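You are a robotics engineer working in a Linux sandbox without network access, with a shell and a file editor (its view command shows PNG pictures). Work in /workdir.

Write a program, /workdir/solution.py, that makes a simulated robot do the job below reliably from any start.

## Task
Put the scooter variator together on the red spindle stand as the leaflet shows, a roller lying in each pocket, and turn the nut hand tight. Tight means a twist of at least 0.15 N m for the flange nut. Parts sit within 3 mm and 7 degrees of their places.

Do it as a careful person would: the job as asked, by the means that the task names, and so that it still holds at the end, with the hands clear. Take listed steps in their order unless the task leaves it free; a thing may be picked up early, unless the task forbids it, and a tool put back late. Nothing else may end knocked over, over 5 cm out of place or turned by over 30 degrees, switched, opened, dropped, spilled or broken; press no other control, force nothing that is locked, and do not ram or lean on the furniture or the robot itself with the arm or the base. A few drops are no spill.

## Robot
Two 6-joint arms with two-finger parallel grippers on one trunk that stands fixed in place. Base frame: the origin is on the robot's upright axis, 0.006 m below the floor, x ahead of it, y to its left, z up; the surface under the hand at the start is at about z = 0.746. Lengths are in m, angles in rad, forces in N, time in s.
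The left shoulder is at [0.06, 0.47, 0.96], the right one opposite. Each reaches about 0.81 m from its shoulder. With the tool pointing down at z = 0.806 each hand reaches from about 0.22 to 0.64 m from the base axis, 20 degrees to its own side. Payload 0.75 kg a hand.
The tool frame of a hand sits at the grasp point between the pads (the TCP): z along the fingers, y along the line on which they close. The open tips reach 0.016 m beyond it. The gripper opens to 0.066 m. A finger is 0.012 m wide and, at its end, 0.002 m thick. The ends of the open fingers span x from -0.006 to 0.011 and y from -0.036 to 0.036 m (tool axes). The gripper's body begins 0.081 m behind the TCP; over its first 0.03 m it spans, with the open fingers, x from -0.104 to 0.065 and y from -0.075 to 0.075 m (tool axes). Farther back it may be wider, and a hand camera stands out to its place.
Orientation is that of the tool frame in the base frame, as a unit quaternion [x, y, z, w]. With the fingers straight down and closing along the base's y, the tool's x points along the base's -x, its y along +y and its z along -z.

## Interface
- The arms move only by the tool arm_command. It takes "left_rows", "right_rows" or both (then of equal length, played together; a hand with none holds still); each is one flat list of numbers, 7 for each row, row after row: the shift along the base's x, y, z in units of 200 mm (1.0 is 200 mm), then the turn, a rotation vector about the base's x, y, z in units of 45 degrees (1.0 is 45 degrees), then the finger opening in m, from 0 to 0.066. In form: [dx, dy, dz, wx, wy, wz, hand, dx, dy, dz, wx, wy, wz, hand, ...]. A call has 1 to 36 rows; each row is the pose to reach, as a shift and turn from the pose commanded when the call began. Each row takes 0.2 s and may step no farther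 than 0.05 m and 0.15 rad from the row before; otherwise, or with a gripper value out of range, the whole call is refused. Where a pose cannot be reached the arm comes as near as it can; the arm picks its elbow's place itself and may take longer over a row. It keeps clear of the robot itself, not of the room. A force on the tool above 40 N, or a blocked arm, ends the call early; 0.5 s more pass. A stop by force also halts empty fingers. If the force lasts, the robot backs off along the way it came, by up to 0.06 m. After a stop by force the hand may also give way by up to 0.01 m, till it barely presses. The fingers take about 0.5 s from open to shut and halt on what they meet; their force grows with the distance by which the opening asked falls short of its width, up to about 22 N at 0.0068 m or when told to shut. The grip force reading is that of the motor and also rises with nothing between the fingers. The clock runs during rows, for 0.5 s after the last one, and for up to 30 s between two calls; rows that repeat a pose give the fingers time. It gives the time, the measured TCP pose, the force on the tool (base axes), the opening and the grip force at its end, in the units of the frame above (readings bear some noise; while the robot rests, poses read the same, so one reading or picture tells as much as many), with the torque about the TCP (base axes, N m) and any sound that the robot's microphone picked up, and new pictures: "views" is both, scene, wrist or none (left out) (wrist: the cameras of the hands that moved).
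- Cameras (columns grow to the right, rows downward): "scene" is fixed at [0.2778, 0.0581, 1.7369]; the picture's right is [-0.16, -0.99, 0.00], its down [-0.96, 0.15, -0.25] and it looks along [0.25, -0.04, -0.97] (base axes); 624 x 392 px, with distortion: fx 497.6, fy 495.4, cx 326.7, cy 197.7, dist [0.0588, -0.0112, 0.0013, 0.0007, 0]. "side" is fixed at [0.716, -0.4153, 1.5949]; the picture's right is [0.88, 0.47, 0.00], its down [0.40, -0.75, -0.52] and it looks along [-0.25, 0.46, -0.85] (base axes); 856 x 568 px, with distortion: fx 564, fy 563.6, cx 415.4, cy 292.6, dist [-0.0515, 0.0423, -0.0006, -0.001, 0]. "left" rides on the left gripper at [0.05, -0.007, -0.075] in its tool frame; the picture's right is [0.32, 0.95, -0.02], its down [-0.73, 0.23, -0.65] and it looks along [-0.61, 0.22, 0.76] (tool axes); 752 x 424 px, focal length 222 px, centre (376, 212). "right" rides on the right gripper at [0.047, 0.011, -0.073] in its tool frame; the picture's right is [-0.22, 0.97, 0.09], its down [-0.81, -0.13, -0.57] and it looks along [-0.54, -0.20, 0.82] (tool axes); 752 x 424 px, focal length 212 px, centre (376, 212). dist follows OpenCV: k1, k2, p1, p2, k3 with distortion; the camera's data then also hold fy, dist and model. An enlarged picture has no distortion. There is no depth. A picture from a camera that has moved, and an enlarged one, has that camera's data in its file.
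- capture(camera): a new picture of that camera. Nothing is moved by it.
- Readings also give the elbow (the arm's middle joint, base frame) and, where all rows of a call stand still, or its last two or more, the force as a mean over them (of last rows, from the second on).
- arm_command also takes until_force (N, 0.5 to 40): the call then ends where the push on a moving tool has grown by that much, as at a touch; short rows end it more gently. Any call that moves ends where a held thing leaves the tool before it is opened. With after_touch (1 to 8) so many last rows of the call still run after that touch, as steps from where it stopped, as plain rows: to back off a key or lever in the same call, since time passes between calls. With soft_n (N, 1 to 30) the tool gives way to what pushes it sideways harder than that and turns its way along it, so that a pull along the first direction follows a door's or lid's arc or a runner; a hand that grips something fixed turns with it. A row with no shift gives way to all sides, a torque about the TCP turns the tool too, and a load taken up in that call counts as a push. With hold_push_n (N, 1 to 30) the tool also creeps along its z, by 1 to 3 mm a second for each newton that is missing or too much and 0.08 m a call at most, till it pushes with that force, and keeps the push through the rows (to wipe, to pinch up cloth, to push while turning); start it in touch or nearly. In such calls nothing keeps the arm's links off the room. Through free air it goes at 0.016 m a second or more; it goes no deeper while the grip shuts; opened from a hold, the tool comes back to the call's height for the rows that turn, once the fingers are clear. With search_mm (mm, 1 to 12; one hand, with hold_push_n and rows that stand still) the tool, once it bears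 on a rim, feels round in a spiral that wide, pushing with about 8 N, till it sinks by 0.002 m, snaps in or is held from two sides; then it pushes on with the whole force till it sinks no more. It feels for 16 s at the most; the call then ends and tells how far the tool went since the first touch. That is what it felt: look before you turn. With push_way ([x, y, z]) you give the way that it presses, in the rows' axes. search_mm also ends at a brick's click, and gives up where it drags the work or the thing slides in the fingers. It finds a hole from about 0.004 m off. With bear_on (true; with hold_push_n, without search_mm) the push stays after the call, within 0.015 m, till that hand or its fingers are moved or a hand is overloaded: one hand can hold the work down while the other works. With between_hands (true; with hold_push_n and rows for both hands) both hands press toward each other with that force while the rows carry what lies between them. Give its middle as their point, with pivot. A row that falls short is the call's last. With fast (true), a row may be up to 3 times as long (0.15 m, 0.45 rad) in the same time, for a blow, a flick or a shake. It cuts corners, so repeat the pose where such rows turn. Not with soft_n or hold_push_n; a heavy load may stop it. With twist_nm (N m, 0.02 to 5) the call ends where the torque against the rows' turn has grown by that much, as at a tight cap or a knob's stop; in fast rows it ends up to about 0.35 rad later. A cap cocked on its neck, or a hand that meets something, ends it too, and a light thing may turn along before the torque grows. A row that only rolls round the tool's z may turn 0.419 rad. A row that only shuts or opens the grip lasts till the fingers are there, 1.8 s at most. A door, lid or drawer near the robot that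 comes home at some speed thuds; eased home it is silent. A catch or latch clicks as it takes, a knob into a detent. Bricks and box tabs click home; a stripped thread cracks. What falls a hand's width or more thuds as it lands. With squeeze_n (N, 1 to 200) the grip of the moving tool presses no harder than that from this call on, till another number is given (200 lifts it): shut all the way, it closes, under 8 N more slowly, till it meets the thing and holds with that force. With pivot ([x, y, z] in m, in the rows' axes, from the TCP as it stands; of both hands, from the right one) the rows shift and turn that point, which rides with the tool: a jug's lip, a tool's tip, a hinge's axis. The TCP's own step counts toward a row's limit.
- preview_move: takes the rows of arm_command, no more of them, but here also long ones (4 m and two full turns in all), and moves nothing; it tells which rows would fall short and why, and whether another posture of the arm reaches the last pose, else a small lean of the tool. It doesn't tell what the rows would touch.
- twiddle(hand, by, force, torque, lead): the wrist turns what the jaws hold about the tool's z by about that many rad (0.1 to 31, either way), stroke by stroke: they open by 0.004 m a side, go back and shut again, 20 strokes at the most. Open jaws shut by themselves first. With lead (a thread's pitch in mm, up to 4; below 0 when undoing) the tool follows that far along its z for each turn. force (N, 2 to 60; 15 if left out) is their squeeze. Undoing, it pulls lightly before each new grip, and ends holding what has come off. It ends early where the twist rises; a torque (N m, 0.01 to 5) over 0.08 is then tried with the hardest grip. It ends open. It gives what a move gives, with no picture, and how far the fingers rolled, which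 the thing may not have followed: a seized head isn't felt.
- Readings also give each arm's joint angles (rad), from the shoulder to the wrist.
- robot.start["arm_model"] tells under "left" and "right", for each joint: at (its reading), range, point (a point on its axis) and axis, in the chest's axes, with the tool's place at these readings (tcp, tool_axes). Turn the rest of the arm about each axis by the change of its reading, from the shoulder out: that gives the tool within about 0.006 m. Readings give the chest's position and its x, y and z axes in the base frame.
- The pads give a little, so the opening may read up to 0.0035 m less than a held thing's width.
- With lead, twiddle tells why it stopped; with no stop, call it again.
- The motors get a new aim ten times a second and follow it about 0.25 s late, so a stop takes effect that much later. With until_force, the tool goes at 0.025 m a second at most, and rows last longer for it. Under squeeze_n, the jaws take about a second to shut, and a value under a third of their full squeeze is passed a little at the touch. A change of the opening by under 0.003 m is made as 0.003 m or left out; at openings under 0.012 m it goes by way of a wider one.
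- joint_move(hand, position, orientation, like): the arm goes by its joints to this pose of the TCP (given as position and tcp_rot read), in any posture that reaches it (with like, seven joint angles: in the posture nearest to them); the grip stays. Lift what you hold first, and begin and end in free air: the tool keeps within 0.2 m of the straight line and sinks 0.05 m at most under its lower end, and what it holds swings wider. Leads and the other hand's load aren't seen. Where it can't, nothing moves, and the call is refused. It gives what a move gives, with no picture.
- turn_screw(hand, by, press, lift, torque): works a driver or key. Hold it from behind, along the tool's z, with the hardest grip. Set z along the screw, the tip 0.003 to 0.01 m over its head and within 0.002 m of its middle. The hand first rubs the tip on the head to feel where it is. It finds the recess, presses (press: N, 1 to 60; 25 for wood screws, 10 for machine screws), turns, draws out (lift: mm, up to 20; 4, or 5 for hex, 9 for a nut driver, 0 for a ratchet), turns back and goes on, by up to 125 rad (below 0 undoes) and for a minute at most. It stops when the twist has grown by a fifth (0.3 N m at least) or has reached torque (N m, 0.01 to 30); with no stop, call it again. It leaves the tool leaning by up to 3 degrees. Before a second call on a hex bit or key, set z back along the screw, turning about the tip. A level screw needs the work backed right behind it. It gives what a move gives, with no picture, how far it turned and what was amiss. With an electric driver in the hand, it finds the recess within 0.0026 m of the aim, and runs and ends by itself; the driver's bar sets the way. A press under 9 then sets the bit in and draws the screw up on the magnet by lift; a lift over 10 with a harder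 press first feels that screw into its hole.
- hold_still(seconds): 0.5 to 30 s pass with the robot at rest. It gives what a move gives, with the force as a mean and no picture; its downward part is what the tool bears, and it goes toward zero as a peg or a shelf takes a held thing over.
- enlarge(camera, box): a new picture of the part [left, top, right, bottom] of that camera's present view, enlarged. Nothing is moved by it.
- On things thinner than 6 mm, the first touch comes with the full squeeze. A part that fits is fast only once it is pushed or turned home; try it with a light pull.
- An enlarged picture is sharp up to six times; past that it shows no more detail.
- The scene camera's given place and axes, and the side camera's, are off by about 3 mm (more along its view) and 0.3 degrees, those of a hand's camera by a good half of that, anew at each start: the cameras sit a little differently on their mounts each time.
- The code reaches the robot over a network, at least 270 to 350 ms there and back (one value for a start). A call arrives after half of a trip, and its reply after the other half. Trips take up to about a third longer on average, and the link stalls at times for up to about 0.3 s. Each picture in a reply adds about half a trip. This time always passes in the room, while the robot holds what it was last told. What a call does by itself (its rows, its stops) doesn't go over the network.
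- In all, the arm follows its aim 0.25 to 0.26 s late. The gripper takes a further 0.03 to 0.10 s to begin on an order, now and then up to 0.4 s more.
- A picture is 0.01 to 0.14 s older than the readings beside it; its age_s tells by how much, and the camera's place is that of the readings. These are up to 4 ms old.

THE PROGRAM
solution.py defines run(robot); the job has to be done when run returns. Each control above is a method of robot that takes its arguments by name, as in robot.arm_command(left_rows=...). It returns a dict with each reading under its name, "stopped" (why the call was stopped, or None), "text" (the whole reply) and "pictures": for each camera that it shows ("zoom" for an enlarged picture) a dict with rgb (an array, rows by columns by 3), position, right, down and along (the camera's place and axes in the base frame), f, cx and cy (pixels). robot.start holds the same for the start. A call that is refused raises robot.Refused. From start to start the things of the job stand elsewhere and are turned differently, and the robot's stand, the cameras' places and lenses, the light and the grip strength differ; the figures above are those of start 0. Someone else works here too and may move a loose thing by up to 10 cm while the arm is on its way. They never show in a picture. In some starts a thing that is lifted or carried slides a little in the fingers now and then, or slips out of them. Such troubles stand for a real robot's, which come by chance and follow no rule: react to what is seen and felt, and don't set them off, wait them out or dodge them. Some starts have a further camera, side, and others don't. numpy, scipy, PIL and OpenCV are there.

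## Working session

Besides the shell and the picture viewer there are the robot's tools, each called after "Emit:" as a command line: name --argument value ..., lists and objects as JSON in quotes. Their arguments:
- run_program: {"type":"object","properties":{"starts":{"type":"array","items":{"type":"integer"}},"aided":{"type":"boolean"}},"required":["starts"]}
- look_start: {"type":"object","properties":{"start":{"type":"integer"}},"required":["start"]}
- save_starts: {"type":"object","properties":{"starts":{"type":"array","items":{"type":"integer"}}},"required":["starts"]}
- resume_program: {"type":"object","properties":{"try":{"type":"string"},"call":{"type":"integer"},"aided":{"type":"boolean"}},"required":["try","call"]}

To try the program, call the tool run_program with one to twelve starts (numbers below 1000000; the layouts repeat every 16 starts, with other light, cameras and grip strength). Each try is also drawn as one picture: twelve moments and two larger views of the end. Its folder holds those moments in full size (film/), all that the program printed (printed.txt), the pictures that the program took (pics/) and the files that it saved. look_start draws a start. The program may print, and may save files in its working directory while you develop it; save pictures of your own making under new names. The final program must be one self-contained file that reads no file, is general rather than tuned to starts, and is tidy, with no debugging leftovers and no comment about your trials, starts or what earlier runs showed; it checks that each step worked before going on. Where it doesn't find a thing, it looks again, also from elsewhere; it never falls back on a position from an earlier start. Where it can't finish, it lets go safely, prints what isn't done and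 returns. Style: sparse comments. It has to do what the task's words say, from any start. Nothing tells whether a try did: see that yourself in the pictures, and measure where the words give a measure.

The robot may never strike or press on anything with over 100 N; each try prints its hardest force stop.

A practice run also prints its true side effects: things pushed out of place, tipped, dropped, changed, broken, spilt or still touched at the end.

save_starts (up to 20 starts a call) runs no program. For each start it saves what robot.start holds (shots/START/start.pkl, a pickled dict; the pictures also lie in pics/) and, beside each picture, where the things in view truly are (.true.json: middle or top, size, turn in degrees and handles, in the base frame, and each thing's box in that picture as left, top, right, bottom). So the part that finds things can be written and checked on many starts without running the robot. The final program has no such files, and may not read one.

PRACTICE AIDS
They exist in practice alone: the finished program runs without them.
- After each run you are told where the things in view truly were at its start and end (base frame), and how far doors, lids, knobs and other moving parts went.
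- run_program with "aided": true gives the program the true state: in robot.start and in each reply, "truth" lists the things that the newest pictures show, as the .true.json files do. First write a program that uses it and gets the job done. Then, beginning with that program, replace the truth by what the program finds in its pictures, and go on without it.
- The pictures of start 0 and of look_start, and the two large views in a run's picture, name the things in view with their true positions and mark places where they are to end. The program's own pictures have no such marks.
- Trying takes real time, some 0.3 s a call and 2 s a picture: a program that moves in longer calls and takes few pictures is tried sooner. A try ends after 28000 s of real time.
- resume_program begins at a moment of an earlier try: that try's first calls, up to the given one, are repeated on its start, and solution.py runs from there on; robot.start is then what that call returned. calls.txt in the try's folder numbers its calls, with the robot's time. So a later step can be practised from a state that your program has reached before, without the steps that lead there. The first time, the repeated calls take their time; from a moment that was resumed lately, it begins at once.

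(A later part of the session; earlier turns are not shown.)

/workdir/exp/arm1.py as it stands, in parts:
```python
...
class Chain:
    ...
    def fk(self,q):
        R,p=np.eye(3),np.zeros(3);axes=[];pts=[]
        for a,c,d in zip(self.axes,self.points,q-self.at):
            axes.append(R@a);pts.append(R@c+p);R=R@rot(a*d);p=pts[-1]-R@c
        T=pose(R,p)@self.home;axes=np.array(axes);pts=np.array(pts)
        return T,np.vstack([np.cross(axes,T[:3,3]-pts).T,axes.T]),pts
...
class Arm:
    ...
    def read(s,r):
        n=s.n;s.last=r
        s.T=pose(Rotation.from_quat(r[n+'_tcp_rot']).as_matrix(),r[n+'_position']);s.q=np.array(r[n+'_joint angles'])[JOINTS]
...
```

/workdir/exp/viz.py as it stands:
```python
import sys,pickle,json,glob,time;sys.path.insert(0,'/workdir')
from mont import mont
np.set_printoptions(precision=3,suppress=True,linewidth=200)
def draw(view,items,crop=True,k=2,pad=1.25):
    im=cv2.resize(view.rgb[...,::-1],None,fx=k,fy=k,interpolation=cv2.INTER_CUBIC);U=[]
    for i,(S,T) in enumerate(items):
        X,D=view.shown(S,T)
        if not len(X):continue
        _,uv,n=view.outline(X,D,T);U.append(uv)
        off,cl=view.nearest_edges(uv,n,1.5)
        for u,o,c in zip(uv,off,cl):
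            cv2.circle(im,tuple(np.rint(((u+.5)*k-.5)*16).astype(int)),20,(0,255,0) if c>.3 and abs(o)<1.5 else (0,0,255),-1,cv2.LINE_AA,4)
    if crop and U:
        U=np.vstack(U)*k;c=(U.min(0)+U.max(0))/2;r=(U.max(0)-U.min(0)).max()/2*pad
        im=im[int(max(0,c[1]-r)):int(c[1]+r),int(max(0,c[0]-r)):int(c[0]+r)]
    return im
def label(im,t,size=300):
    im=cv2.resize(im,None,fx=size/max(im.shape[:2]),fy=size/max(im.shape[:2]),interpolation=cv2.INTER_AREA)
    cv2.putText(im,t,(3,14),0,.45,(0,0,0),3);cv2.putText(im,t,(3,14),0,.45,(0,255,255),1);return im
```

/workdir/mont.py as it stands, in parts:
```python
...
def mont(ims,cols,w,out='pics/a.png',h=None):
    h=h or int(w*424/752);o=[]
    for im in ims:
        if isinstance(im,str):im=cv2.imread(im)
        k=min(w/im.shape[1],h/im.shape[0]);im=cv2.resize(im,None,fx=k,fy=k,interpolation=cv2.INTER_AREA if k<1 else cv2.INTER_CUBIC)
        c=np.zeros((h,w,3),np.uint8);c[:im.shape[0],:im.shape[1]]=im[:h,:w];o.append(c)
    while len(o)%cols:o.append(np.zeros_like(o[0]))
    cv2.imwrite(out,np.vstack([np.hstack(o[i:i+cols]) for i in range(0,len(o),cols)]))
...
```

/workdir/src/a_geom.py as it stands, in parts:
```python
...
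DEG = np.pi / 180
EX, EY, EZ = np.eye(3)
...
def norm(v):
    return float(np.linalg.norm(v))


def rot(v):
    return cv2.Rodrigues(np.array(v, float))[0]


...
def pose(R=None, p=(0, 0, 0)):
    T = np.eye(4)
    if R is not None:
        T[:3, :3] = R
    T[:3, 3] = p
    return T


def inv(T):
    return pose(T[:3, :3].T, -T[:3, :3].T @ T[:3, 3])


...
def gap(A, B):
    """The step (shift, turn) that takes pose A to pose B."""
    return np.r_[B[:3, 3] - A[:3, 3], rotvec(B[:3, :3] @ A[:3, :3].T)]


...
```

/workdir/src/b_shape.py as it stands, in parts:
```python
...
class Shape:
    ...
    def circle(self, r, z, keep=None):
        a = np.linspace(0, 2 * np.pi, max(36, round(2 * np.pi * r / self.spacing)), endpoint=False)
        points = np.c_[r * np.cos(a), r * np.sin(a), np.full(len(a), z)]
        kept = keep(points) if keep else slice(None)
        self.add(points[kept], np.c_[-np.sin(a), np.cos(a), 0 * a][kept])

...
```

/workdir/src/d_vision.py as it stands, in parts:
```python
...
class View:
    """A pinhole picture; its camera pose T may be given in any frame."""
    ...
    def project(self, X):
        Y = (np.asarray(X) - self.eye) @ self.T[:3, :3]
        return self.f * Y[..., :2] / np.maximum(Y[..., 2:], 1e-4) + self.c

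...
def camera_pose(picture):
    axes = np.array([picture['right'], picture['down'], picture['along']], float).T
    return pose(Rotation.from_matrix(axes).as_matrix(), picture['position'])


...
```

View /workdir/start0/pics/000_side.png

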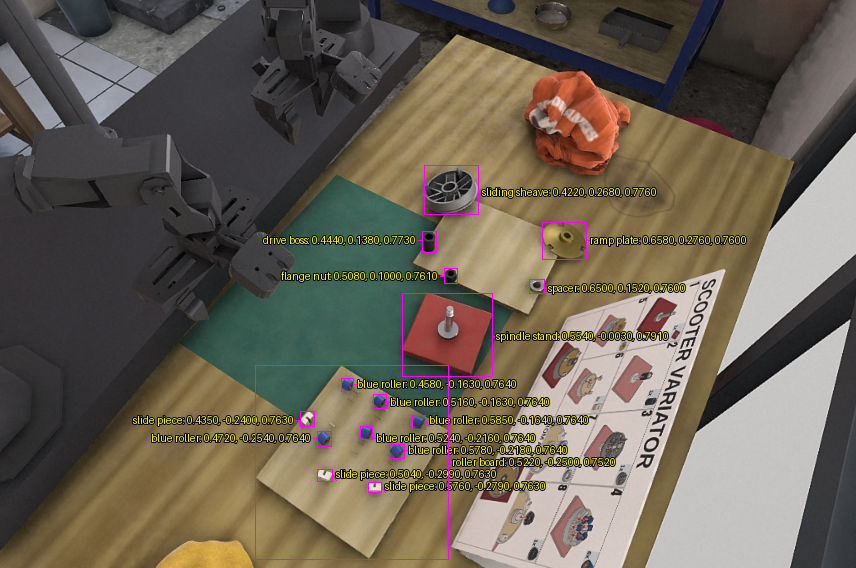

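```bash
cd /workdir && cat survey.txt | cut -c1-260 | head -120; cat exp/scales.json; cat exp/c1.py; tail -n 70 solution.py; ls runs runs/007_start8
```

```text
== 0 ['scene', 'right', 'left', 'side'] (392, 624, 3) [0.2778 0.0581 1.7369] 497.6 [0.2834, 0.054, 1.0421] [0.3561, -0.2168, 1.0435] [0.0, 0.0001, 0.96] (424, 752, 3) 221.7 211.7
    blue roller [0.458, -0.163, 0.764] [0.017, 0.017, 0.013] 92.0 90 [0.754, 0.774]
    blue roller [0.472, -0.254, 0.764] [0.017, 0.017, 0.013] -107.0 90 [0.754, 0.774]
    blue roller [0.516, -0.163, 0.764] [0.017, 0.017, 0.013] -102.0 90 [0.754, 0.774]
    blue roller [0.524, -0.216, 0.764] [0.017, 0.017, 0.013] 99.0 90 [0.754, 0.774]
    blue roller [0.578, -0.218, 0.764] [0.017, 0.017, 0.013] 70.0 90 [0.754, 0.774]
    blue roller [0.585, -0.164, 0.764] [0.017, 0.017, 0.013] 91.0 90 [0.754, 0.774]
    drive boss [0.444, 0.138, 0.773] [0.023, 0.023, 0.033] -46.0 0 [0.756, 0.789]
    flange nut [0.508, 0.1, 0.761] [0.024, 0.024, 0.011] 154.0 0 [0.756, 0.767]
    ramp plate [0.658, 0.276, 0.76] [0.085, 0.084, 0.015] 92.0 10 [0.743, 0.778]
    roller board [0.522, -0.25, 0.752] [0.212, 0.202, 0.012] -94.0 0 [0.746, 0.758]
    slide piece [0.435, -0.24, 0.763] [0.011, 0.018, 0.015] -12.0 0 [0.756, 0.771]
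    slide piece [0.504, -0.299, 0.763] [0.011, 0.018, 0.015] 100.0 0 [0.756, 0.771]
    slide piece [0.576, -0.279, 0.763] [0.011, 0.018, 0.015] 116.0 0 [0.756, 0.771]
    sliding sheave [0.422, 0.268, 0.776] [0.103, 0.103, 0.045] 57.0 19 [0.731, 0.82]
    spacer [0.65, 0.152, 0.76] [0.025, 0.025, 0.009] 145.0 0 [0.756, 0.764]
    spindle stand [0.554, -0.003, 0.791] [0.119, 0.119, 0.092] 8.0 0 [0.746, 0.837]
== 1 ['scene', 'right', 'left', 'side'] (392, 624, 3) [0.2678 0.1559 1.7631] 466.2 [0.3217, 0.145, 1.0484] [0.3091, -0.1713, 1.0628] [0.0003, 0.0002, 0.9602] (424, 752, 3) 243.9 216.0
    blue roller [0.412, -0.201, 0.754] [0.017, 0.017, 0.013] -91.0 90 [0.744, 0.764]
    blue roller [0.421, -0.147, 0.754] [0.017, 0.017, 0.013] -96.0 90 [0.744, 0.764]
    blue roller [0.468, -0.214, 0.754] [0.017, 0.017, 0.013] -110.0 90 [0.744, 0.764]
    blue roller [0.495, -0.188, 0.754] [0.017, 0.017, 0.013] -114.0 90 [0.744, 0.764]
    blue roller [0.5, -0.233, 0.754] [0.017, 0.017, 0.013] 91.0 90 [0.744, 0.764]
    blue roller [0.536, -0.183, 0.754] [0.017, 0.017, 0.013] -101.0 90 [0.745, 0.763]
    drive boss [0.585, 0.181, 0.762] [0.023, 0.023, 0.033] -77.0 0 [0.745, 0.778]
    flange nut [0.494, 0.211, 0.75] [0.024, 0.024, 0.011] -76.0 0 [0.745, 0.756]
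    ramp plate [0.577, 0.303, 0.752] [0.085, 0.084, 0.015] 129.0 0 [0.745, 0.76]
    roller board [0.471, -0.246, 0.741] [0.21, 0.2, 0.013] -101.0 0 [0.735, 0.748]
    slide piece [0.446, -0.318, 0.753] [0.011, 0.018, 0.015] -35.0 0 [0.746, 0.761]
    slide piece [0.514, -0.331, 0.753] [0.011, 0.018, 0.015] 10.0 0 [0.746, 0.761]
    slide piece [0.522, -0.15, 0.753] [0.011, 0.018, 0.015] 126.0 0 [0.746, 0.761]
    sliding sheave [0.41, 0.323, 0.763] [0.103, 0.103, 0.045] 12.0 17 [0.723, 0.803]
    spacer [0.429, 0.226, 0.749] [0.025, 0.025, 0.009] -5.0 0 [0.745, 0.753]
    spindle stand [0.502, 0.022, 0.781] [0.12, 0.12, 0.092] -9.0 0 [0.735, 0.827]
== 2 ['scene', 'right', 'left', 'side'] (392, 624, 3) [0.6796 0.0429 1.7713] 484.2 [0.2696, 0.104, 1.0774] [0.329, -0.1246, 0.9932] [0.0003, 0.0001, 0.9601] (424, 752, 3) 226.5 214.3
    blue roller [0.43, -0.188, 0.757] [0.017, 0.017, 0.014] 72.0 90 [0.747, 0.767]
    blue roller [0.456, -0.087, 0.757] [0.017, 0.017, 0.014] -92.0 90 [0.747, 0.767]
    blue roller [0.513, -0.14, 0.757] [0.017, 0.017, 0.014] 92.0 90 [0.747, 0.767]
    blue roller [0.514, -0.171, 0.757] [0.017, 0.017, 0.014] 83.0 90 [0.747, 0.767]
    blue roller [0.55, -0.105, 0.757] [0.017, 0.017, 0.014] 76.0 90 [0.747, 0.767]
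    blue roller [0.553, -0.193, 0.757] [0.017, 0.017, 0.014] 80.0 90 [0.747, 0.767]
    drive boss [0.519, 0.186, 0.767] [0.023, 0.023, 0.034] -87.0 0 [0.75, 0.784]
    flange nut [0.637, 0.234, 0.755] [0.024, 0.024, 0.011] 53.0 0 [0.75, 0.761]
    ramp plate [0.645, 0.316, 0.757] [0.086, 0.086, 0.016] 122.0 0 [0.75, 0.765]
    roller board [0.498, -0.194, 0.745] [0.216, 0.205, 0.011] -100.0 0 [0.739, 0.75]
    slide piece [0.507, -0.288, 0.756] [0.011, 0.018, 0.016] 35.0 0 [0.748, 0.764]
    slide piece [0.532, -0.281, 0.756] [0.011, 0.018, 0.016] 35.0 0 [0.748, 0.764]
    slide piece [0.538, -0.242, 0.756] [0.011, 0.018, 0.016] 48.0 0 [0.748, 0.764]
    sliding sheave [0.448, 0.314, 0.773] [0.105, 0.105, 0.046] -58.0 0 [0.75, 0.795]
    spacer [0.606, 0.127, 0.749] [0.025, 0.025, 0.009] -35.0 34 [0.736, 0.763]
    spindle stand [0.487, 0.023, 0.785] [0.121, 0.121, 0.093] -85.0 0 [0.739, 0.832]
== 3 ['scene', 'right', 'left', 'side'] (392, 624, 3) [0.7722 0.1244 1.7293] 492.5 [0.4073, 0.2379, 0.9719] [0.3374, -0.1009, 1.0305] [0.0001, -0.0001, 0.96] (424, 752, 3) 256.3 251.3
    blue roller [0.463, -0.136, 0.751] [0.017, 0.017, 0.013] 86.0 90 [0.741, 0.761]
    blue roller [0.496, -0.104, 0.751] [0.017, 0.017, 0.013] 70.0 90 [0.741, 0.761]
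    blue roller [0.528, -0.095, 0.751] [0.017, 0.017, 0.013] -105.0 90 [0.741, 0.761]
    blue roller [0.531, -0.174, 0.751] [0.017, 0.017, 0.013] -91.0 90 [0.741, 0.761]
    blue roller [0.564, -0.157, 0.751] [0.017, 0.017, 0.013] -126.0 90 [0.741, 0.761]
    blue roller [0.591, -0.138, 0.751] [0.017, 0.017, 0.013] 85.0 90 [0.741, 0.761]
    drive boss [0.634, 0.226, 0.759] [0.023, 0.023, 0.034] -8.0 0 [0.742, 0.776]
    flange nut [0.537, 0.237, 0.748] [0.024, 0.024, 0.011] -7.0 0 [0.742, 0.753]
    ramp plate [0.645, 0.375, 0.749] [0.085, 0.084, 0.015] -150.0 12 [0.729, 0.768]
    sheave board [0.539, 0.294, 0.738] [0.189, 0.232, 0.01] -102.0 0 [0.733, 0.742]
    slide piece [0.454, -0.188, 0.75] [0.011, 0.018, 0.015] -12.0 0 [0.742, 0.758]
    slide piece [0.455, -0.069, 0.75] [0.011, 0.018, 0.015] -57.0 0 [0.742, 0.758]
    slide piece [0.558, -0.279, 0.75] [0.011, 0.018, 0.015] 162.0 0 [0.742, 0.758]
    sliding sheave [0.458, 0.371, 0.765] [0.103, 0.103, 0.045] 40.0 0 [0.742, 0.787]
    spacer [0.449, 0.271, 0.747] [0.025, 0.025, 0.009] -14.0 0 [0.742, 0.751]
    spindle stand [0.513, 0.083, 0.779] [0.12, 0.12, 0.092] -177.0 0 [0.733, 0.825]
== 4 ['scene', 'right', 'left', 'side'] (392, 624, 3) [0.2559 0.0568 1.7656] 501.4 [0.3418, 0.0864, 1.0149] [0.3313, -0.2548, 1.0782] [0.0002, 0.0003, 0.96] (424, 752, 3) 228.6 251.8
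    blue roller [0.438, -0.254, 0.764] [0.017, 0.017, 0.013] -79.0 90 [0.754, 0.773]
    blue roller [0.458, -0.179, 0.764] [0.017, 0.017, 0.013] -101.0 90 [0.754, 0.773]
    blue roller [0.474, -0.262, 0.764] [0.017, 0.017, 0.013] -87.0 90 [0.754, 0.773]
    blue roller [0.478, -0.205, 0.764] [0.017, 0.017, 0.013] -90.0 90 [0.754, 0.773]
    blue roller [0.53, -0.273, 0.764] [0.017, 0.017, 0.013] -106.0 90 [0.754, 0.773]
    blue roller [0.542, -0.185, 0.764] [0.017, 0.017, 0.013] -90.0 90 [0.755, 0.772]
    drive boss [0.519, 0.041, 0.756] [0.022, 0.022, 0.033] 158.0 90 [0.742, 0.771]
    flange nut [0.465, 0.097, 0.761] [0.023, 0.023, 0.011] 143.0 0 [0.756, 0.767]
    ramp plate [0.698, 0.215, 0.762] [0.083, 0.083, 0.015] 90.0 6 [0.749, 0.776]
    sheave board [0.564, 0.164, 0.751] [0.198, 0.247, 0.011] -111.0 0 [0.745, 0.756]
    slide piece [0.406, -0.259, 0.763] [0.01, 0.018, 0.015] 7.0 0 [0.755, 0.77]
    slide piece [0.411, -0.209, 0.763] [0.01, 0.018, 0.015] 118.0 0 [0.755, 0.77]
    slide piece [0.566, -0.268, 0.763] [0.01, 0.018, 0.015] 102.0 0 [0.755, 0.77]
    sliding sheave [0.43, 0.259, 0.769] [0.101, 0.101, 0.044] 16.0 8 [0.738, 0.801]
    spacer [0.488, 0.155, 0.76] [0.024, 0.024, 0.008] -28.0 0 [0.756, 0.764]
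    spindle stand [0.462, -0.038, 0.79] [0.117, 0.117, 0.09] -104.0 0 [0.745, 0.835]
== 5 ['scene', 'right', 'left', 'side'] (392, 624, 3) [0.3397 0.1449 1.7788] 476.9 [0.3311, 0.1213, 0.991] [0.3762, -0.178, 0.9974] [0.0001, 0.0002, 0.96] (424, 752, 3) 241.9 238.0
    blue roller [0.434, -0.182, 0.763] [0.017, 0.017, 0.013] -114.0 90 [0.753, 0.772]
    blue roller [0.449, -0.11, 0.762] [0.017, 0.017, 0.013] -136.0 90 [0.753, 0.772]
    blue roller [0.467, -0.199, 0.762] [0.017, 0.017, 0.013] 73.0 90 [0.753, 0.772]
    blue roller [0.482, -0.154, 0.762] [0.017, 0.017, 0.013] 55.0 90 [0.753, 0.772]
    blue roller [0.532, -0.253, 0.762] [0.017, 0.017, 0.013] 74.0 90 [0.753, 0.772]
    blue roller [0.537, -0.167, 0.762] [0.017, 0.017, 0.013] 71.0 90 [0.753, 0.772]
    drive boss [0.599, 0.202, 0.771] [0.023, 0.023, 0.033] -170.0 0 [0.754, 0.788]
    flange nut [0.548, 0.217, 0.76] [0.024, 0.024, 0.011] 144.0 0 [0.754, 0.766]
    ramp plate [0.683, 0.316, 0.762] [0.085, 0.084, 0.015] -146.0 0 [0.754, 0.77]
    roller board [0.478, -0.213, 0.75] [0.21, 0.199, 0.012] -114.0 0 [0.744, 0.756]
    slide piece [0.448, -0.242, 0.762] [0.011, 0.018, 0.015] 88.0 0 [0.754, 0.769]
    slide piece [0.553, -0.284, 0.762] [0.011, 0.018, 0.015] 50.0 0 [0.754, 0.769]
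    slide piece [0.573, -0.197, 0.762] [0.011, 0.018, 0.015] -127.0 0 [0.754, 0.769]
    sliding sheave [0.467, 0.365, 0.77] [0.103, 0.103, 0.045] 178.0 12 [0.733, 0.806]
    spacer [0.618, 0.157, 0.759] [0.025, 0.025, 0.009] 138.0 0 [0.754, 0.763]
    spindle stand [0.543, 0.04, 0.79] [0.12, 0.12, 0.092] 179.0 0 [0.744, 0.836]
== 6 ['scene', 'right', 'left', 'side'] (392, 624, 3) [ 0.2137 -0.0578  1.7417] 482.8 [0.3419, 0.0847, 0.9979] [0.4557, -0.3869, 1.045] [-0.0001, -0.0001, 0.9601] (424, 752, 3) 220.1 227.5
    blue roller [0.46, -0.237, 0.764] [0.017, 0.017, 0.013] 101.0 90 [0.754, 0.773]
    blue roller [0.461, -0.297, 0.764] [0.017, 0.017, 0.013] 99.0 90 [0.754, 0.773]
    blue roller [0.501, -0.29, 0.764] [0.017, 0.017, 0.013] 97.0 90 [0.754, 0.773]
    blue roller [0.501, -0.241, 0.764] [0.017, 0.017, 0.013] 91.0 90 [0.754, 0.773]
    blue roller [0.555, -0.312, 0.764] [0.017, 0.017, 0.013] 106.0 90 [0.754, 0.773]
    blue roller [0.585, -0.247, 0.764] [0.017, 0.017, 0.013] 93.0 90 [0.754, 0.773]
    drive boss [0.645, 0.033, 0.772] [0.022, 0.022, 0.033] -63.0 0 [0.756, 0.788]
    flange nut [0.631, 0.101, 0.761] [0.023, 0.023, 0.011] 112.0 0 [0.756, 0.766]
    ramp plate [0.718, 0.216, 0.762] [0.083, 0.082, 0.015] 175.0 4 [0.751, 0.774]
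    roller board [0.522, -0.321, 0.752] [0.197, 0.187, 0.012] -89.0 0 [0.746, 0.758]
    slide piece [0.431, -0.302, 0.763] [0.01, 0.018, 0.015] 123.0 0 [0.756, 0.771]
    slide piece [0.513, -0.404, 0.763] [0.01, 0.018, 0.015] -32.0 0 [0.756, 0.771]
    slide piece [0.641, -0.269, 0.753] [0.01, 0.018, 0.015] 23.0 0 [0.746, 0.761]
    sliding sheave [0.504, 0.244, 0.777] [0.101, 0.101, 0.044] 108.0 0 [0.756, 0.799]
    spacer [0.609, 0.241, 0.76] [0.024, 0.024, 0.008] -151.0 0 [0.756, 0.764]
    spindle stand [0.53, -0.048, 0.791] [0.116, 0.116, 0.089] 96.0 0 [0.746, 0.835]
== 7 ['scene', 'right', 'left', 'side'] (392, 624, 3) [ 0.8372 -0.3839  1.5054] 441.4 [0.306, 0.1772, 1.081] [0.3873, -0.1528, 0.958] [0.0001, 0.0, 0.9599] (424, 752, 3) 208.4 237.3
[0.9536, 0.9579, 0.9697, 0.9579, 0.9367, 0.9579, 0.9301, 0.9608, 0.9914, 0.9914, 0.9665, 0.9367, 0.96, 0.9832, 0.9745, 0.9697]for f in ('src/a_geom.py','src/b_shape.py','src/c_parts.py','src/d_vision.py','exp/arm1.py','exp/viz.py'):exec(open(f).read())
np.set_printoptions(precision=1)
SC=json.load(open('exp/scales.json'))
for s in (1,8,19,12):
    st,L=pickle.load(open(f'runs/007_start{s}/log.pkl','rb'));S=stand_shape(SC[s%16])
    t=st['truth'][0];T0=pose(rot(EZ*t['yaw']*DEG),t['centre'][:2]+[t['foot_top_z'][0]])
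    out=[]
    for e in L:
        if e['k']=='move':mv=e
        if e['k']=='pic' and e['tag'] in('stand','big','small','held'):
            v=View(e['p'])
            G=[shifted(T0@spun(a*DEG),EZ*dz) for a in (-6,-3,0,3,6) for dz in (-.01,0,.01)]
            if s in(8,19):G+=[shifted(g,{8:[-.056,-.013,0],19:[-.059,-.028,0]}[s]) for g in G]
            c=search(v,S,G,0.04,1);pr=stiffness(.03,5*DEG)
            F=max((refine([v],S,refine([v],S,T,pr,spreads=(12,10,8,8,6,6)).T,pr,T) for _,T in c[:5]),key=lambda f:f.score)
            out.append(dict(tag=e['tag'],cam=e['cam'],C=v.T,T=F.T,score=F.score,q=e['q'],mv=mv,info=F.info))
            if s==8 and e['tag']!='small':print(e['tag'],e['cam'],'%.2f'%F.score,gap(T0,F.T)[:3]*1e3,gap(T0,F.T)[3:]/DEG)
    pickle.dump((st,out),open(f'exp/cal{s}.pkl','wb'))
    def ik(self,T,q):
        for i in range(30):
            A,J,_=self.fk(q);e=gap(A,T)
            if np.abs(e).max()<1e-6:break
            d=np.linalg.solve(J.T@J+1e-6*np.eye(6),J.T@e);q=q+d/max(1,np.abs(d).max()/.5)
        return q
class Arm:
    def __init__(s,robot,n):
        s.r=robot;s.n=n;s.K=Chain(robot.start,n);s.read(robot.start);s.op=.066
        s.read(robot.joint_move(hand=n,position=robot.start[n+'_position'],orientation=[0,1,0,0]))
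        s.aim=pose(DOWN,robot.start[n+'_position']);s.qa=s.K.ik(s.aim,s.q)
        s.half=np.array([3.3,16,11,2,5,1])*1e-3;s.bias=np.zeros(6)
    def read(s,r):
        n=s.n;s.last=r
        s.T=pose(Rotation.from_quat(r[n+'_tcp_rot']).as_matrix(),r[n+'_position']);s.q=np.array(r[n+'_joint angles'])[JOINTS]
    def go(s,T,op=None,step=.025,hold=0,tag=''):
        if op is not None:s.op=op
        A=s.K.fk(s.q)[0];g=gap(A,T);n=int(max(1,np.ceil(norm(g[:3])/step),np.ceil(norm(g[3:])/.09)))
        q=s.q;aims=[];q0=q
        for k in range(1,n+1):
            q1=s.K.ik(moved(A,g*k/n),q);aims.append(q1-s.bias+s.half*np.sign(q1-q));d=q1-q;q=q1
        aims+=[aims[-1]]*hold
        Ts=[];P=s.aim
        for a in aims:
            Q=s.K.fk(a)[0];g=gap(P,Q);m=int(max(1,np.ceil(norm(g[:3])/.048),np.ceil(norm(g[3:])/.14)))
            Ts+=[moved(P,g*k/m) for k in range(1,m+1)];P=Q
        for i in range(0,len(Ts),30):
            rows=[float(x) for Q in Ts[i:i+30] for x in np.r_[gap(s.aim,Q)/([.2]*3+[np.pi/4]*3),s.op]]
            r=s.r.arm_command(**{s.n+'_rows':rows});s.aim=Ts[i:i+30][-1];s.read(r)
            if r['stopped']:print('STOP',r['stopped']);s.aim=s.T;break
        s.qa=s.K.ik(s.aim,s.q)
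        LOG.append(dict(k='move',n=s.n,q0=q0,want=q,d=d,qa=s.qa,q=s.q,T=s.T,F=r[s.n+'_force'],M=r[s.n+'_moment'],tag=tag))
def picture(robot,cam,tag,box=None,arm=None):
    r=robot.capture(camera=cam) if box is None else robot.enlarge(camera=cam,box=[int(b) for b in box])
    p=list(r['pictures'].values())[0]
    LOG.append(dict(k='pic',tag=tag,cam=cam,p=p,q=arm and arm.q,T=arm and arm.T,w=arm and arm.last[arm.n+'_opening']));return p
def zoom(robot,cam,v,X,rad,tag,arm=None):
    u=v.project(X);h=rad/v.depth(X)*v.f
    return picture(robot,cam,tag,[max(0,u[0]-h),max(0,u[1]-h),min(v.w,u[0]+h),min(v.h,max(u[1]+h,100))],arm)
def run(robot):
    try: main(robot)
    finally: pickle.dump((robot.start,LOG),open('log.pkl','wb'))
def main(robot):
    t0=time.time()
    arms=[Arm(robot,'left'),Arm(robot,'right')]
    t=robot.start['truth'][0];c=np.array(t['centre']);z0=t['foot_top_z'][0]
    mount={a.n:inv(pose(Rotation.from_quat(robot.start[a.n+'_tcp_rot']).as_matrix(),robot.start[a.n+'_position']))@camera_pose(robot.start['pictures'][a.n]) for a in arms}
    park={a.n:pose(ori(-sg*60),[0.18,sg*0.24,1.0]) for a,sg in zip(arms,(1,-1))}
    for a in arms:a.go(park[a.n])
    for cam in ('scene','side'):
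        v=View(picture(robot,cam,'full'))
        zoom(robot,cam,v,c,0.1,'stand')
    wv=lambda a:View(robot.start['pictures'][a.n],a.T@mount[a.n])
    rng=np.random.default_rng(1)
    for a,sg in zip(arms,(1,-1)):
        a.go(pose(ori(-sg*100),[0.30,sg*0.10,0.9]))
        a.go(pose(ori(-sg*100),[0.30,sg*0.10,z0+0.06]))
        for op in (0.012,0.03,0.066):
            a.go(a.T,op=op,hold=4)
            zoom(robot,a.n,wv(a),apply(a.T,[0,0,-0.005]),0.028,'finger',a)
        a.go(pose(ori(-sg*60),[0.33,sg*0.10,0.93]))
        def shot(tag):zoom(robot,a.n,wv(a),c-EZ*.015,0.085,tag,a)
        for x,y,z,tl,dy in [(.15,.15,.20,0,0),(.15,.03,.16,0,0),(.2,-.06,.16,0,0),(.1,.15,.16,0,25),(.1,.15,.16,0,-25),(0,.2,.18,0,0),(.05,.25,.3,0,0),(.25,.2,.26,0,0),(.16,.16,.14,20,0),(.05,.05,.2,25,0),(.2,.1,.10,0,0),(.11,.11,.15,0,0)]:
            a.go(pose(ori(heading([x,-sg*y])/DEG+dy,tl),[c[0]-x,c[1]+sg*y,z0+z]),hold=1,tag='big');shot('big')
        T0=a.T
        for i in range(12):
            a.go(shifted(T0,rng.normal(size=3)*(0.006 if i<6 else 0.0015)),hold=1,tag='small');shot('small')
        robot.hold_still(seconds=10);shot('held')
        a.go(pose(ori(-sg*60),[0.33,sg*0.10,0.95]));a.go(park[a.n])
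    print('real',time.time()-t0)
runs:
002_start0
004_start0
005_start12
005_start8
006_start12
007_start1
007_start12
007_start19
007_start8

runs/007_start8:
calls.txt
film
film.png
log.pkl
pics
printed.txt
solution.py
```

```bash
cd /workdir && export OMP_NUM_THREADS=1 OPENBLAS_NUM_THREADS=1 && cat > exp/c2.py <<'EOF'
for f in ('src/a_geom.py','src/b_shape.py','src/c_parts.py','src/d_vision.py','exp/arm1.py','exp/viz.py'):exec(open(f).read())
from scipy.optimize import least_squares
np.set_printoptions(precision=1)
for s in (1,8,19,12):
    st,L=pickle.load(open(f'exp/cal{s}.pkl','rb'))
    t=st['truth'][0];T0=pose(rot(EZ*t['yaw']*DEG),t['centre'][:2]+[t['foot_top_z'][0]])
    for n in ('left','right'):
        K=Chain(st,n)
        E=[e for e in L if e['cam']==n and e['score']>.6]
        if s in (8,19) and n=='left':E=[e for e in E if norm(e['T'][:3,3]-E[0]['T'][:3,3])<0.03]
        def res(x,E=E,raw=False):
            out=[]
            for e in E:
                A=K.fk(e['q'])[0];B=K.fk(e['q']+x[:6])[0]
                W=B@inv(A)@e['T'];g=gap(pose(rot(EZ*x[9])@T0[:3,:3],T0[:3,3]+x[6:9]),W)
                out.append(g/[1e-3,1e-3,1e-3,DEG,DEG,DEG] if raw else g/[1e-3,1e-3,1e-3,.3*DEG,.3*DEG,.3*DEG])
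            return np.array(out) if raw else np.r_[np.ravel(out),x[:6]/(3*DEG),x[6:9]/(.003 if s in(1,12) else .1),x[9]/(.5*DEG)]
        r=least_squares(res,np.zeros(10));x=r.x
        print(s,n,len(E),'off',x[:6]/DEG,'stand',x[6:9]*1e3,x[9]/DEG,'rms',res(x,raw=True).std(0).round(2).tolist())
        if s==1:
            for e,g in zip(E,res(x,raw=True)):print('   ',e['tag'],g,'lag',(e['mv']['qa']-e['q'])*1e3,'miss',(e['q']-e['mv']['want'])*1e3,'d',(e['mv']['want']-e['mv']['q0'])*1e3)
EOF
python3 exp/c2.py
```

```text
1 left 25 off [-0.3  0.5 -0.7  1.4  0.1 -2.7] stand [ 3.2 -3.8 -5.1] 0.12060957250688265 rms [0.61, 0.67, 0.43, 0.08, 0.11, 0.05]
    big [ 0.4 -0.1 -0.5 -0.  -0.  -0. ] lag [ -4.8 -28.7   2.9   1.9 -10.8  -0.9] miss [ 1.5 12.7  8.1  0.1  5.8  1.9] d [-140.5 -152.7  192.9    1.9  -65.8  120.1]
    big [ 0.5  1.   0.3  0.1 -0.2 -0. ] lag [  2.   -4.3 -12.8  -1.5   3.3   7.2] miss [ 1.3 20.3  1.8 -0.5  1.7 -6.2] d [ 163.7  335.7 -434.8    0.5   72.3  751.2]
    big [ 0.7  2.6 -0.1  0.2 -0.2 -0.1] lag [  4.2  -1.9 -22.9  -1.2   5.6   4.3] miss [-0.9 17.9 11.9 -0.8 -0.6 -3.3] d [ 163.9  214.1 -428.9    0.8  190.6  660.3]
    big [ 0.2  0.  -0.3 -0.1  0.   0.1] lag [  0.3 -34.4  10.1   2.1 -12.4  -4. ] miss [-3.6 18.4  0.9 -0.1  7.4  3. ] d [ -408.4  -440.4   735.1     0.1  -323.4 -1244. ]
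    big [-0.8 -0.8 -0.2 -0.1  0.1 -0. ] lag [ -1.6 -34.3  -7.   -0.6  -3.6  -0.2] miss [-1.7 18.3 -4.   2.6 -1.4 -0.8] d [   3.7  -18.3   -1.    -0.6   -7.6 -875.2]
    big [-1.9 -0.8  0.  -0.2  0.3 -0.1] lag [ -2.1  -6.1 -12.4   1.2   0.5  -4.4] miss [-1.2 22.1  1.4  0.8  4.5  3.4] d [-203.8  139.9 -332.4   -2.8  179.5 -356.4]
    big [-1.4 -0.7 -0.7  0.   0.2 -0. ] lag [ -2.6 -32.6 -13.9   0.3   2.5   3.3] miss [-0.7 16.6  2.9 -2.3  2.5 -2.3] d [ -42.3 -323.6   77.1   -0.7  218.5  150.3]
    big [ 1.1 -0.3 -0.6 -0.  -0.1  0. ] lag [  5.4 -24.5   1.6  -1.9  -3.7   8.3] miss [-2.1  8.5  9.4 -0.1 -1.3 -7.3] d [ 445.1 -416.5  641.6    3.1 -246.7 1145.3]
    big [ 0.9 -0.8  0.8 -0.2 -0.2  0.1] lag [  1.8  -4.4   4.4  -4.9 -12.6   6.5] miss [-5.1 20.4  6.6  6.9  7.6 -7.5] d [-111.9  251.6  164.4   -8.9 -781.6 -210.5]
    big [ 0.2 -0.1  1.5  0.   0.   0.1] lag [  2.4  -5.6 -13.    2.5   0.7   1.5] miss [ 0.9 21.6  2.  -4.5  4.3 -2.5] d [   1.1  304.4 -711.    -3.5  284.7   -0.5]
    big [ 0.2  0.7  0.3  0.1 -0.1  0. ] lag [ 4.3 -4.4 -1.7  0.4  7.3  3.1] miss [-1.  20.4 12.7  1.6 -2.3 -2.1] d [168.  -53.4 354.3  10.4 107.3 490.1]
    big [-0.1  0.   0.  -0.1 -0.  -0. ] lag [  4.9  -6.2 -11.1   1.9   1.6   2.8] miss [-8.2 22.2  0.1  0.1  3.4 -3.8] d [-167.8   45.8 -316.1   -2.1  239.6 -488.2]
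    small [ 0.2 -0.1 -0.1 -0.  -0.   0. ] lag [  0.3 -25.5  -0.8  -3.1  -6.2  -0.2] miss [-3.6  9.5 11.8  1.1  1.2 -0.8] d [-8.4 -9.5  9.2 -1.1 -1.2 -9.2]
    small [ 0.1 -0.1 -0.  -0.  -0.1  0. ] lag [  2.  -34.4   1.6  -2.7  -9.6   1.8] miss [ 1.3 18.4  9.4  0.7  4.6 -0.8] d [ 17.7 -33.4  26.6  -0.7 -15.6  14.8]
    small [ 0.  -0.1 -0.1 -0.  -0.  -0. ] lag [  0.4 -19.4 -13.3  -2.8   0.2   1.8] miss [-3.7  3.4  2.3  0.8  4.8 -2.8] d [ -5.3  -3.4 -33.3  -0.8   4.2  -3.2]
    small [-0.2 -0.2 -0.3 -0.  -0.  -0. ] lag [  4.5  -5.3 -11.6  -0.9   2.4   1.3] miss [-1.2 21.3  0.6 -1.1  2.6 -0.3] d [  1.2  13.7 -35.6  -0.9  11.4   0.3]
    small [ 0.4 -0.1  0.  -0.1 -0.1  0. ] lag [  2.4 -34.1   2.6   1.4  -6.    3.1] miss [ 0.9 18.1  8.4  0.6  1.  -2.1] d [ 12.1 -24.1  26.6   1.4 -27.   11.1]
    small [-0.1 -0.1 -0.1 -0.  -0.   0. ] lag [  2.1 -20.6  -6.8  -3.   -3.    2.5] miss [-5.4  4.6 -4.2  1.   8.  -3.5] d [-14.6  -4.6 -35.8  -1.   13.  -11.5]
    small [ 0.3 -0.1  0.  -0.  -0.1  0. ] lag [  2.7 -32.2   4.9  -0.7  -8.1  -0.6] miss [ 0.6 16.2  6.1 -1.3  3.1  1.6] d [ 13.4 -16.2  17.9  -0.7 -10.1  11.4]
    small [ 0.  -0.1 -0.1 -0.1 -0.   0. ] lag [ -0.5 -34.8  -8.   -0.9  -6.6   0.9] miss [-2.8 18.8 -3.   2.9  1.6 -1.9] d [ -5.2 -21.8  -2.    1.1  -1.6  -6.1]
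    small [ 0.   0.2 -0.2 -0.1 -0.1 -0. ] lag [  1.6 -29.8   4.7  -0.5  -9.4   5.3] miss [ 1.7 13.8  6.3 -1.5  4.4 -4.3] d [ 15.3 -13.8   0.7  -2.5  -4.4  14.3]
    small [ 0.1 -0.2 -0.4 -0.1 -0.   0. ] lag [ -0.8 -30.1  -9.9  -0.8  -7.5   0.6] miss [-2.5 14.1 -1.1  2.8  2.5 -1.6] d [-11.5 -14.1  -7.9   1.2  -2.5  -5.4]
    small [-0.2  0.  -0.  -0.1 -0.1 -0. ] lag [ -1.5  -2.9 -17.2  -2.9   8.6  -0.1] miss [-1.8 18.9  6.2  0.9 -3.6 -0.9] d [ -0.2   0.1 -20.2  -2.9   4.6  -1.1]
    small [-0.1 -0.1 -0.  -0.1 -0.1  0. ] lag [ -2.2 -31.1  -6.5   0.    1.2  -0.8] miss [-1.1 15.1 17.5 -2.   3.8 -0.2] d [ -1.9 -27.1   2.5  -1.    3.2  -2.8]
    held [-0.1 -0.2 -0.  -0.  -0.1  0. ] lag [ -2.2 -31.1  -6.5   0.    1.2  -0.8] miss [-1.1 15.1 17.5 -2.   3.8 -0.2] d [ -1.9 -27.1   2.5  -1.    3.2  -2.8]
1 right 25 off [-0.2  0.3 -0.   1.9 -2.4  3.9] stand [ 4.9  2.1 -4. ] 0.7282374716028033 rms [0.48, 0.7, 0.36, 0.21, 0.21, 0.11]
    big [ 0.   0.4 -0.3 -0.1 -0.1  0. ] lag [ -1.2 -33.8   6.9   4.1  -6.9   6.1] miss [-2.1 17.8  4.1 -2.1  1.9 -5.1] d [-76.9 -48.8  32.9   3.1  -3.9 188.1]
    big [-0.4 -1.2  0.3 -0.5 -0.4  0.1] lag [ -0.6  -7.2 -14.5   0.6   4.7  -2. ] miss [ 3.9 23.2  3.5 -2.6  0.3  3. ] d [ 145.1  377.8 -544.5    2.6  142.7  736. ]
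    big [-0.1 -0.9  0.1 -0.7 -0.5  0.1] lag [ -1.  -24.4 -24.1  -1.2  11.    4.7] miss [  4.3   8.4  35.1  -0.8 -16.   -3.7] d [ 146.7  347.6 -709.1    2.8  334.   636.7]
    big [-0.2  1.   0.2  0.2  0.2 -0. ] lag [ -1.8 -37.1   5.8   3.5  -7.6  -0.1] miss [-1.5 21.1  5.2 -1.5  2.6 -0.9] d [ -376.5  -621.1  1099.8    -0.5  -505.6 -2079.1]
    big [-0.3  0.  -0.5 -0.1 -0.1 -0. ] lag [  4.6 -33.1  -7.1  -3.8  -0.5   5.2] miss [-1.3 17.1 -3.9  1.8 -4.5 -4.2] d [  1.3 -21.1  -5.1   2.2  -2.5 873.2]
    big [-0.9  1.9  1.   0.4  0.4 -0. ] lag [ -2.5 -10.5  -8.8   4.4  -3.8  -5.5] miss [-0.8 26.5 -2.2 -2.4  8.8  4.5] d [ -200.2   136.5  -332.8    -2.6   187.2 -1221.5]
    big [-1.5  1.8  0.8  0.2  0.4  0.2] lag [ -3.3 -35.7  -7.4  -0.5  -0.8   6. ] miss [-0.  19.7 -3.6  2.5  5.8 -5. ] d [ -30.  -337.7  118.6    2.5  186.2  162. ]
    big [ 0.7  0.3 -0.4 -0.2 -0.1 -0.1] lag [ -0.5 -23.    0.6   0.3  -4.5   2.8] miss [ 3.8  7.  10.4 -2.3 -0.5 -1.8] d [ 436.2 -387.   640.6   -1.7 -275.5 1139.8]
    big [ 1.  -0.4 -0.2  0.2 -0.4 -0.4] lag [  0.5  -5.5   8.   -4.7 -14.1   8.7] miss [-3.8 21.5  3.   2.7  9.1 -9.7] d [-111.2  227.5  163.   -56.7 -754.1 -173.3]
    big [-0.1 -1.1 -0.7 -0.1 -0.1 -0. ] lag [ -3.1  -4.3 -12.7   2.   -6.9   0. ] miss [-0.2 20.3  1.7 -0.  11.9 -1. ] d [ -22.8  328.7 -769.7   19.   319.1  -44. ]
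    big [ 0.9 -0.8  0.1 -0.2 -0.6 -0.2] lag [ 2.  -4.  -3.6  2.5  1.7  4.2] miss [ 1.3 20.  14.6 -0.5  3.3 -3.2] d [162.7 -65.  369.4  37.5  96.7 469.2]
    big [ 0.  -0.   0.2 -0.  -0.1  0.1] lag [ -1.   -7.7 -14.5   2.1   4.4  -3.7] miss [-2.3 23.7  3.5 -0.1  0.6  2.7] d [-163.7   53.3 -327.5    0.1  236.4 -480.7]
    small [-0.  -0.2  0.1  0.1 -0.1  0. ] lag [ -5.4 -36.4  -1.3   2.7  -2.4  -2.5] miss [ 2.1 20.4 12.3 -0.7 -2.6  1.5] d [ -9.1 -34.4  58.7   0.7 -23.4  -8.5]
    small [ 0.2 -0.2  0.2  0.1 -0.1  0. ] lag [ -4.6  -4.2 -19.    2.7   4.1  -0.7] miss [ 1.3 20.2  8.  -0.7  0.9 -0.3] d [ -4.3   0.8 -32.    0.7   1.1  -3.7]
    small [-0.1 -0.   0.   0.1 -0.1  0. ] lag [  5.9 -32.7 -13.    0.8   2.5   3.1] miss [-2.6 16.7  2.   1.2  2.5 -2.1] d [  2.6 -22.7 -16.    0.8   9.5   4.1]
    small [ 0.3  0.1 -0.   0.1 -0.1  0. ] lag [  7.   -8.  -11.3  -1.    1.2   2.3] miss [-3.7 24.   0.3 -1.   3.8 -1.3] d [  8.7   4.  -30.3  -1.    5.2   8.3]
    small [ 0.1 -0.1 -0.1  0.  -0.1  0.1] lag [  5.2 -27.1 -17.5  -2.    6.5   4.5] miss [-1.9 11.1  6.5  4.  -1.5 -3.5] d [  5.9  -9.1 -44.5   1.   25.5   3.5]
    small [ 0.2  0.  -0.2  0.  -0.1 -0. ] lag [  4.6 -33.5  -0.7  -0.6  -4.9  -0.3] miss [-1.3 17.5 11.7 -1.4 -0.1  1.3] d [ 13.3 -27.5  40.3  -3.6 -28.9  14.7]
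    small [-0.  -0.  -0.2  0.  -0.1  0.1] lag [ -0.  -33.4 -15.8  -0.1   3.1   0.8] miss [-3.3 17.4  4.8  2.1  1.9 -1.8] d [-15.7 -24.4 -14.8   0.9  10.1 -18.2]
    small [-0.   0.1 -0.1  0.  -0.1  0. ] lag [  3.2 -31.   -5.4  -1.1  -0.7  -1.5] miss [ 0.1 15.  16.4 -0.9 -4.3  2.5] d [  4.9 -19.    4.6  -2.1  -9.7   3.5]
    small [ 0.1  0.   0.1  0.  -0.1  0. ] lag [  3.  -23.5 -21.3  -0.    2.7  -1.8] miss [ 0.3  7.5 10.3  2.   2.3  2.8] d [  2.7  -7.5 -26.3   1.    6.7   0.2]
    small [ 0.2  0.2 -0.3  0.  -0.1  0. ] lag [  3.5 -28.8  -9.6  -3.9  -2.7  -1.3] miss [-0.2 12.8 -1.4  1.9 -2.3  0.3] d [  2.2 -12.8  -3.6  -1.9  -3.7  -0.3]
    small [ 0.1 -0.2 -0.1  0.  -0.1  0. ] lag [ -5.  -19.8 -15.5   1.    2.2  -3.2] miss [ 1.7  3.8  4.5 -3.   2.8  2.2] d [-1.7 -3.8 -8.5 -2.   3.2 -2.2]
    small [ 0.1 -0.3 -0.1  0.  -0.1  0. ] lag [ -4.2 -20.3 -21.7   3.    8.9  -0.4] miss [ 0.9  4.3 10.7 -1.  -3.9 -0.6] d [ -0.9  -4.3 -10.7   3.    3.9  -1.4]
    held [ 0.2 -0.3 -0.2  0.  -0.1  0.1] lag [ -4.2 -20.3 -21.7   3.    8.9  -0.4] miss [ 0.9  4.3 10.7 -1.  -3.9 -0.6] d [ -0.9  -4.3 -10.7   3.    3.9  -1.4]
8 left 9 off [ 0.3  0.7 -1.  -1.2  3.8  0.4] stand [-7.6 -3.  -1. ] 0.009187344589325581 rms [1.8, 1.37, 0.93, 0.13, 0.23, 0.08]
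8 right 24 off [ 1.   0.6  0.2 -0.8  1.2  3.2] stand [-67.6  -9.1  -6.4] -0.03990023393340623 rms [0.48, 0.34, 0.24, 0.16, 0.2, 0.14]
19 left 24 off [ 0.1  0.7 -0.4  1.1 -0.8  2. ] stand [ 1.5 -5.2 -4.9] 0.0040957421263750175 rms [0.67, 0.8, 0.73, 0.24, 0.23, 0.07]
19 right 25 off [-0.7 -7.1 -5.8  1.8 11.  -1.8] stand [-42.2 -32.7  94.6] 0.01979556700236193 rms [27.41, 11.83, 6.3, 0.13, 0.17, 0.68]
12 left 24 off [-0.1  0.5 -0.1 -0.4  0.8 -1.1] stand [-2.4  1.  -3.4] 0.3316679844360881 rms [0.53, 0.42, 0.29, 0.13, 0.12, 0.05]
12 right 24 off [-0.9  0.2 -0.1  3.3 -0.7  5.3] stand [ 2.9  3.  -6.9] 0.04882894075431568 rms [0.71, 0.64, 0.45, 0.15, 0.19, 0.11]
```

```bash
cd /workdir && export OMP_NUM_THREADS=1 OPENBLAS_NUM_THREADS=1 && cat > exp/f0.py <<'EOF'
for f in ('src/a_geom.py','src/b_shape.py','src/c_parts.py','src/d_vision.py','exp/arm1.py','exp/viz.py'):exec(open(f).read())
out=[];ims=[]
for s in (1,8,19,12):
    st,L=pickle.load(open(f'runs/007_start{s}/log.pkl','rb'))
    for e in L:
        if e['k']=='pic' and e['tag']=='finger':
            e['s']=s;out.append(e);v=View(e['p'],inv(e['T'])@camera_pose(e['p']))
            print(s,e['cam'],e['w'],v.rgb.shape,v.f,v.eye*1e3)
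            if s in(1,12) and e['w']<.05:
                im=np.ascontiguousarray((np.sqrt(v.rgb[...,::-1]/255.)*255).astype(np.uint8))
                for P in [(0,0,0),(0,e['w']/2,0),(0,-e['w']/2,0),(0,e['w']/2,.016),(0,-e['w']/2,.016)]:
                    cv2.circle(im,tuple(np.rint(v.project(P)).astype(int)),2,(0,0,255),-1)
                ims.append(im)
pickle.dump(out,open('exp/fingers.pkl','wb'))
mont(ims[:4]+ims[4::2],2,752)
EOF
python3 exp/f0.py
```

```text
1 left 0.0125 (424, 752, 3) 650.4 [ 48.54  -14.195 -74.636]
1 left 0.0306 (424, 752, 3) 650.4 [ 48.043 -14.112 -74.826]
1 left 0.0659 (424, 752, 3) 650.4 [ 48.202 -14.382 -74.467]
1 right 0.0125 (424, 752, 3) 602.5 [ 44.727  11.99  -69.907]
1 right 0.0304 (424, 752, 3) 602.5 [ 44.741  11.552 -69.803]
1 right 0.0659 (424, 752, 3) 602.5 [ 44.381  11.873 -69.997]
8 left 0.0118 (424, 752, 3) 650.7 [ 49.998 -19.426 -73.042]
8 left 0.0296 (424, 752, 3) 650.7 [ 49.961 -19.792 -72.615]
8 left 0.0654 (424, 752, 3) 650.7 [ 49.784 -19.652 -72.811]
8 right 0.0122 (424, 752, 3) 633.5 [ 51.976   8.499 -70.171]
8 right 0.03 (424, 752, 3) 633.5 [ 52.187   8.738 -70.673]
8 right 0.0661 (424, 752, 3) 633.5 [ 52.237   8.571 -70.447]
19 left 0.0123 (424, 752, 3) 647.0 [ 50.145 -18.366 -72.785]
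19 left 0.0303 (424, 752, 3) 647.0 [ 49.993 -18.661 -72.506]
19 left 0.066 (424, 752, 3) 647.0 [ 50.038 -18.232 -72.806]
19 right 0.012 (424, 752, 3) 641.2 [ 46.973  14.463 -74.62 ]
19 right 0.03 (424, 752, 3) 641.2 [ 46.756  14.323 -74.468]
19 right 0.066 (424, 752, 3) 641.2 [ 46.871  14.512 -74.341]
12 left 0.0115 (424, 752, 3) 643.4 [ 47.013 -14.643 -74.011]
12 left 0.0295 (424, 752, 3) 643.4 [ 47.249 -14.755 -74.072]
12 left 0.0657 (424, 752, 3) 643.4 [ 47.3   -15.121 -74.361]
12 right 0.0118 (424, 752, 3) 631.1 [ 49.29   14.702 -71.32 ]
12 right 0.0298 (424, 752, 3) 631.1 [ 49.916  14.432 -71.53 ]
12 right 0.066 (424, 752, 3) 631.1 [ 49.578  14.173 -71.396]
```

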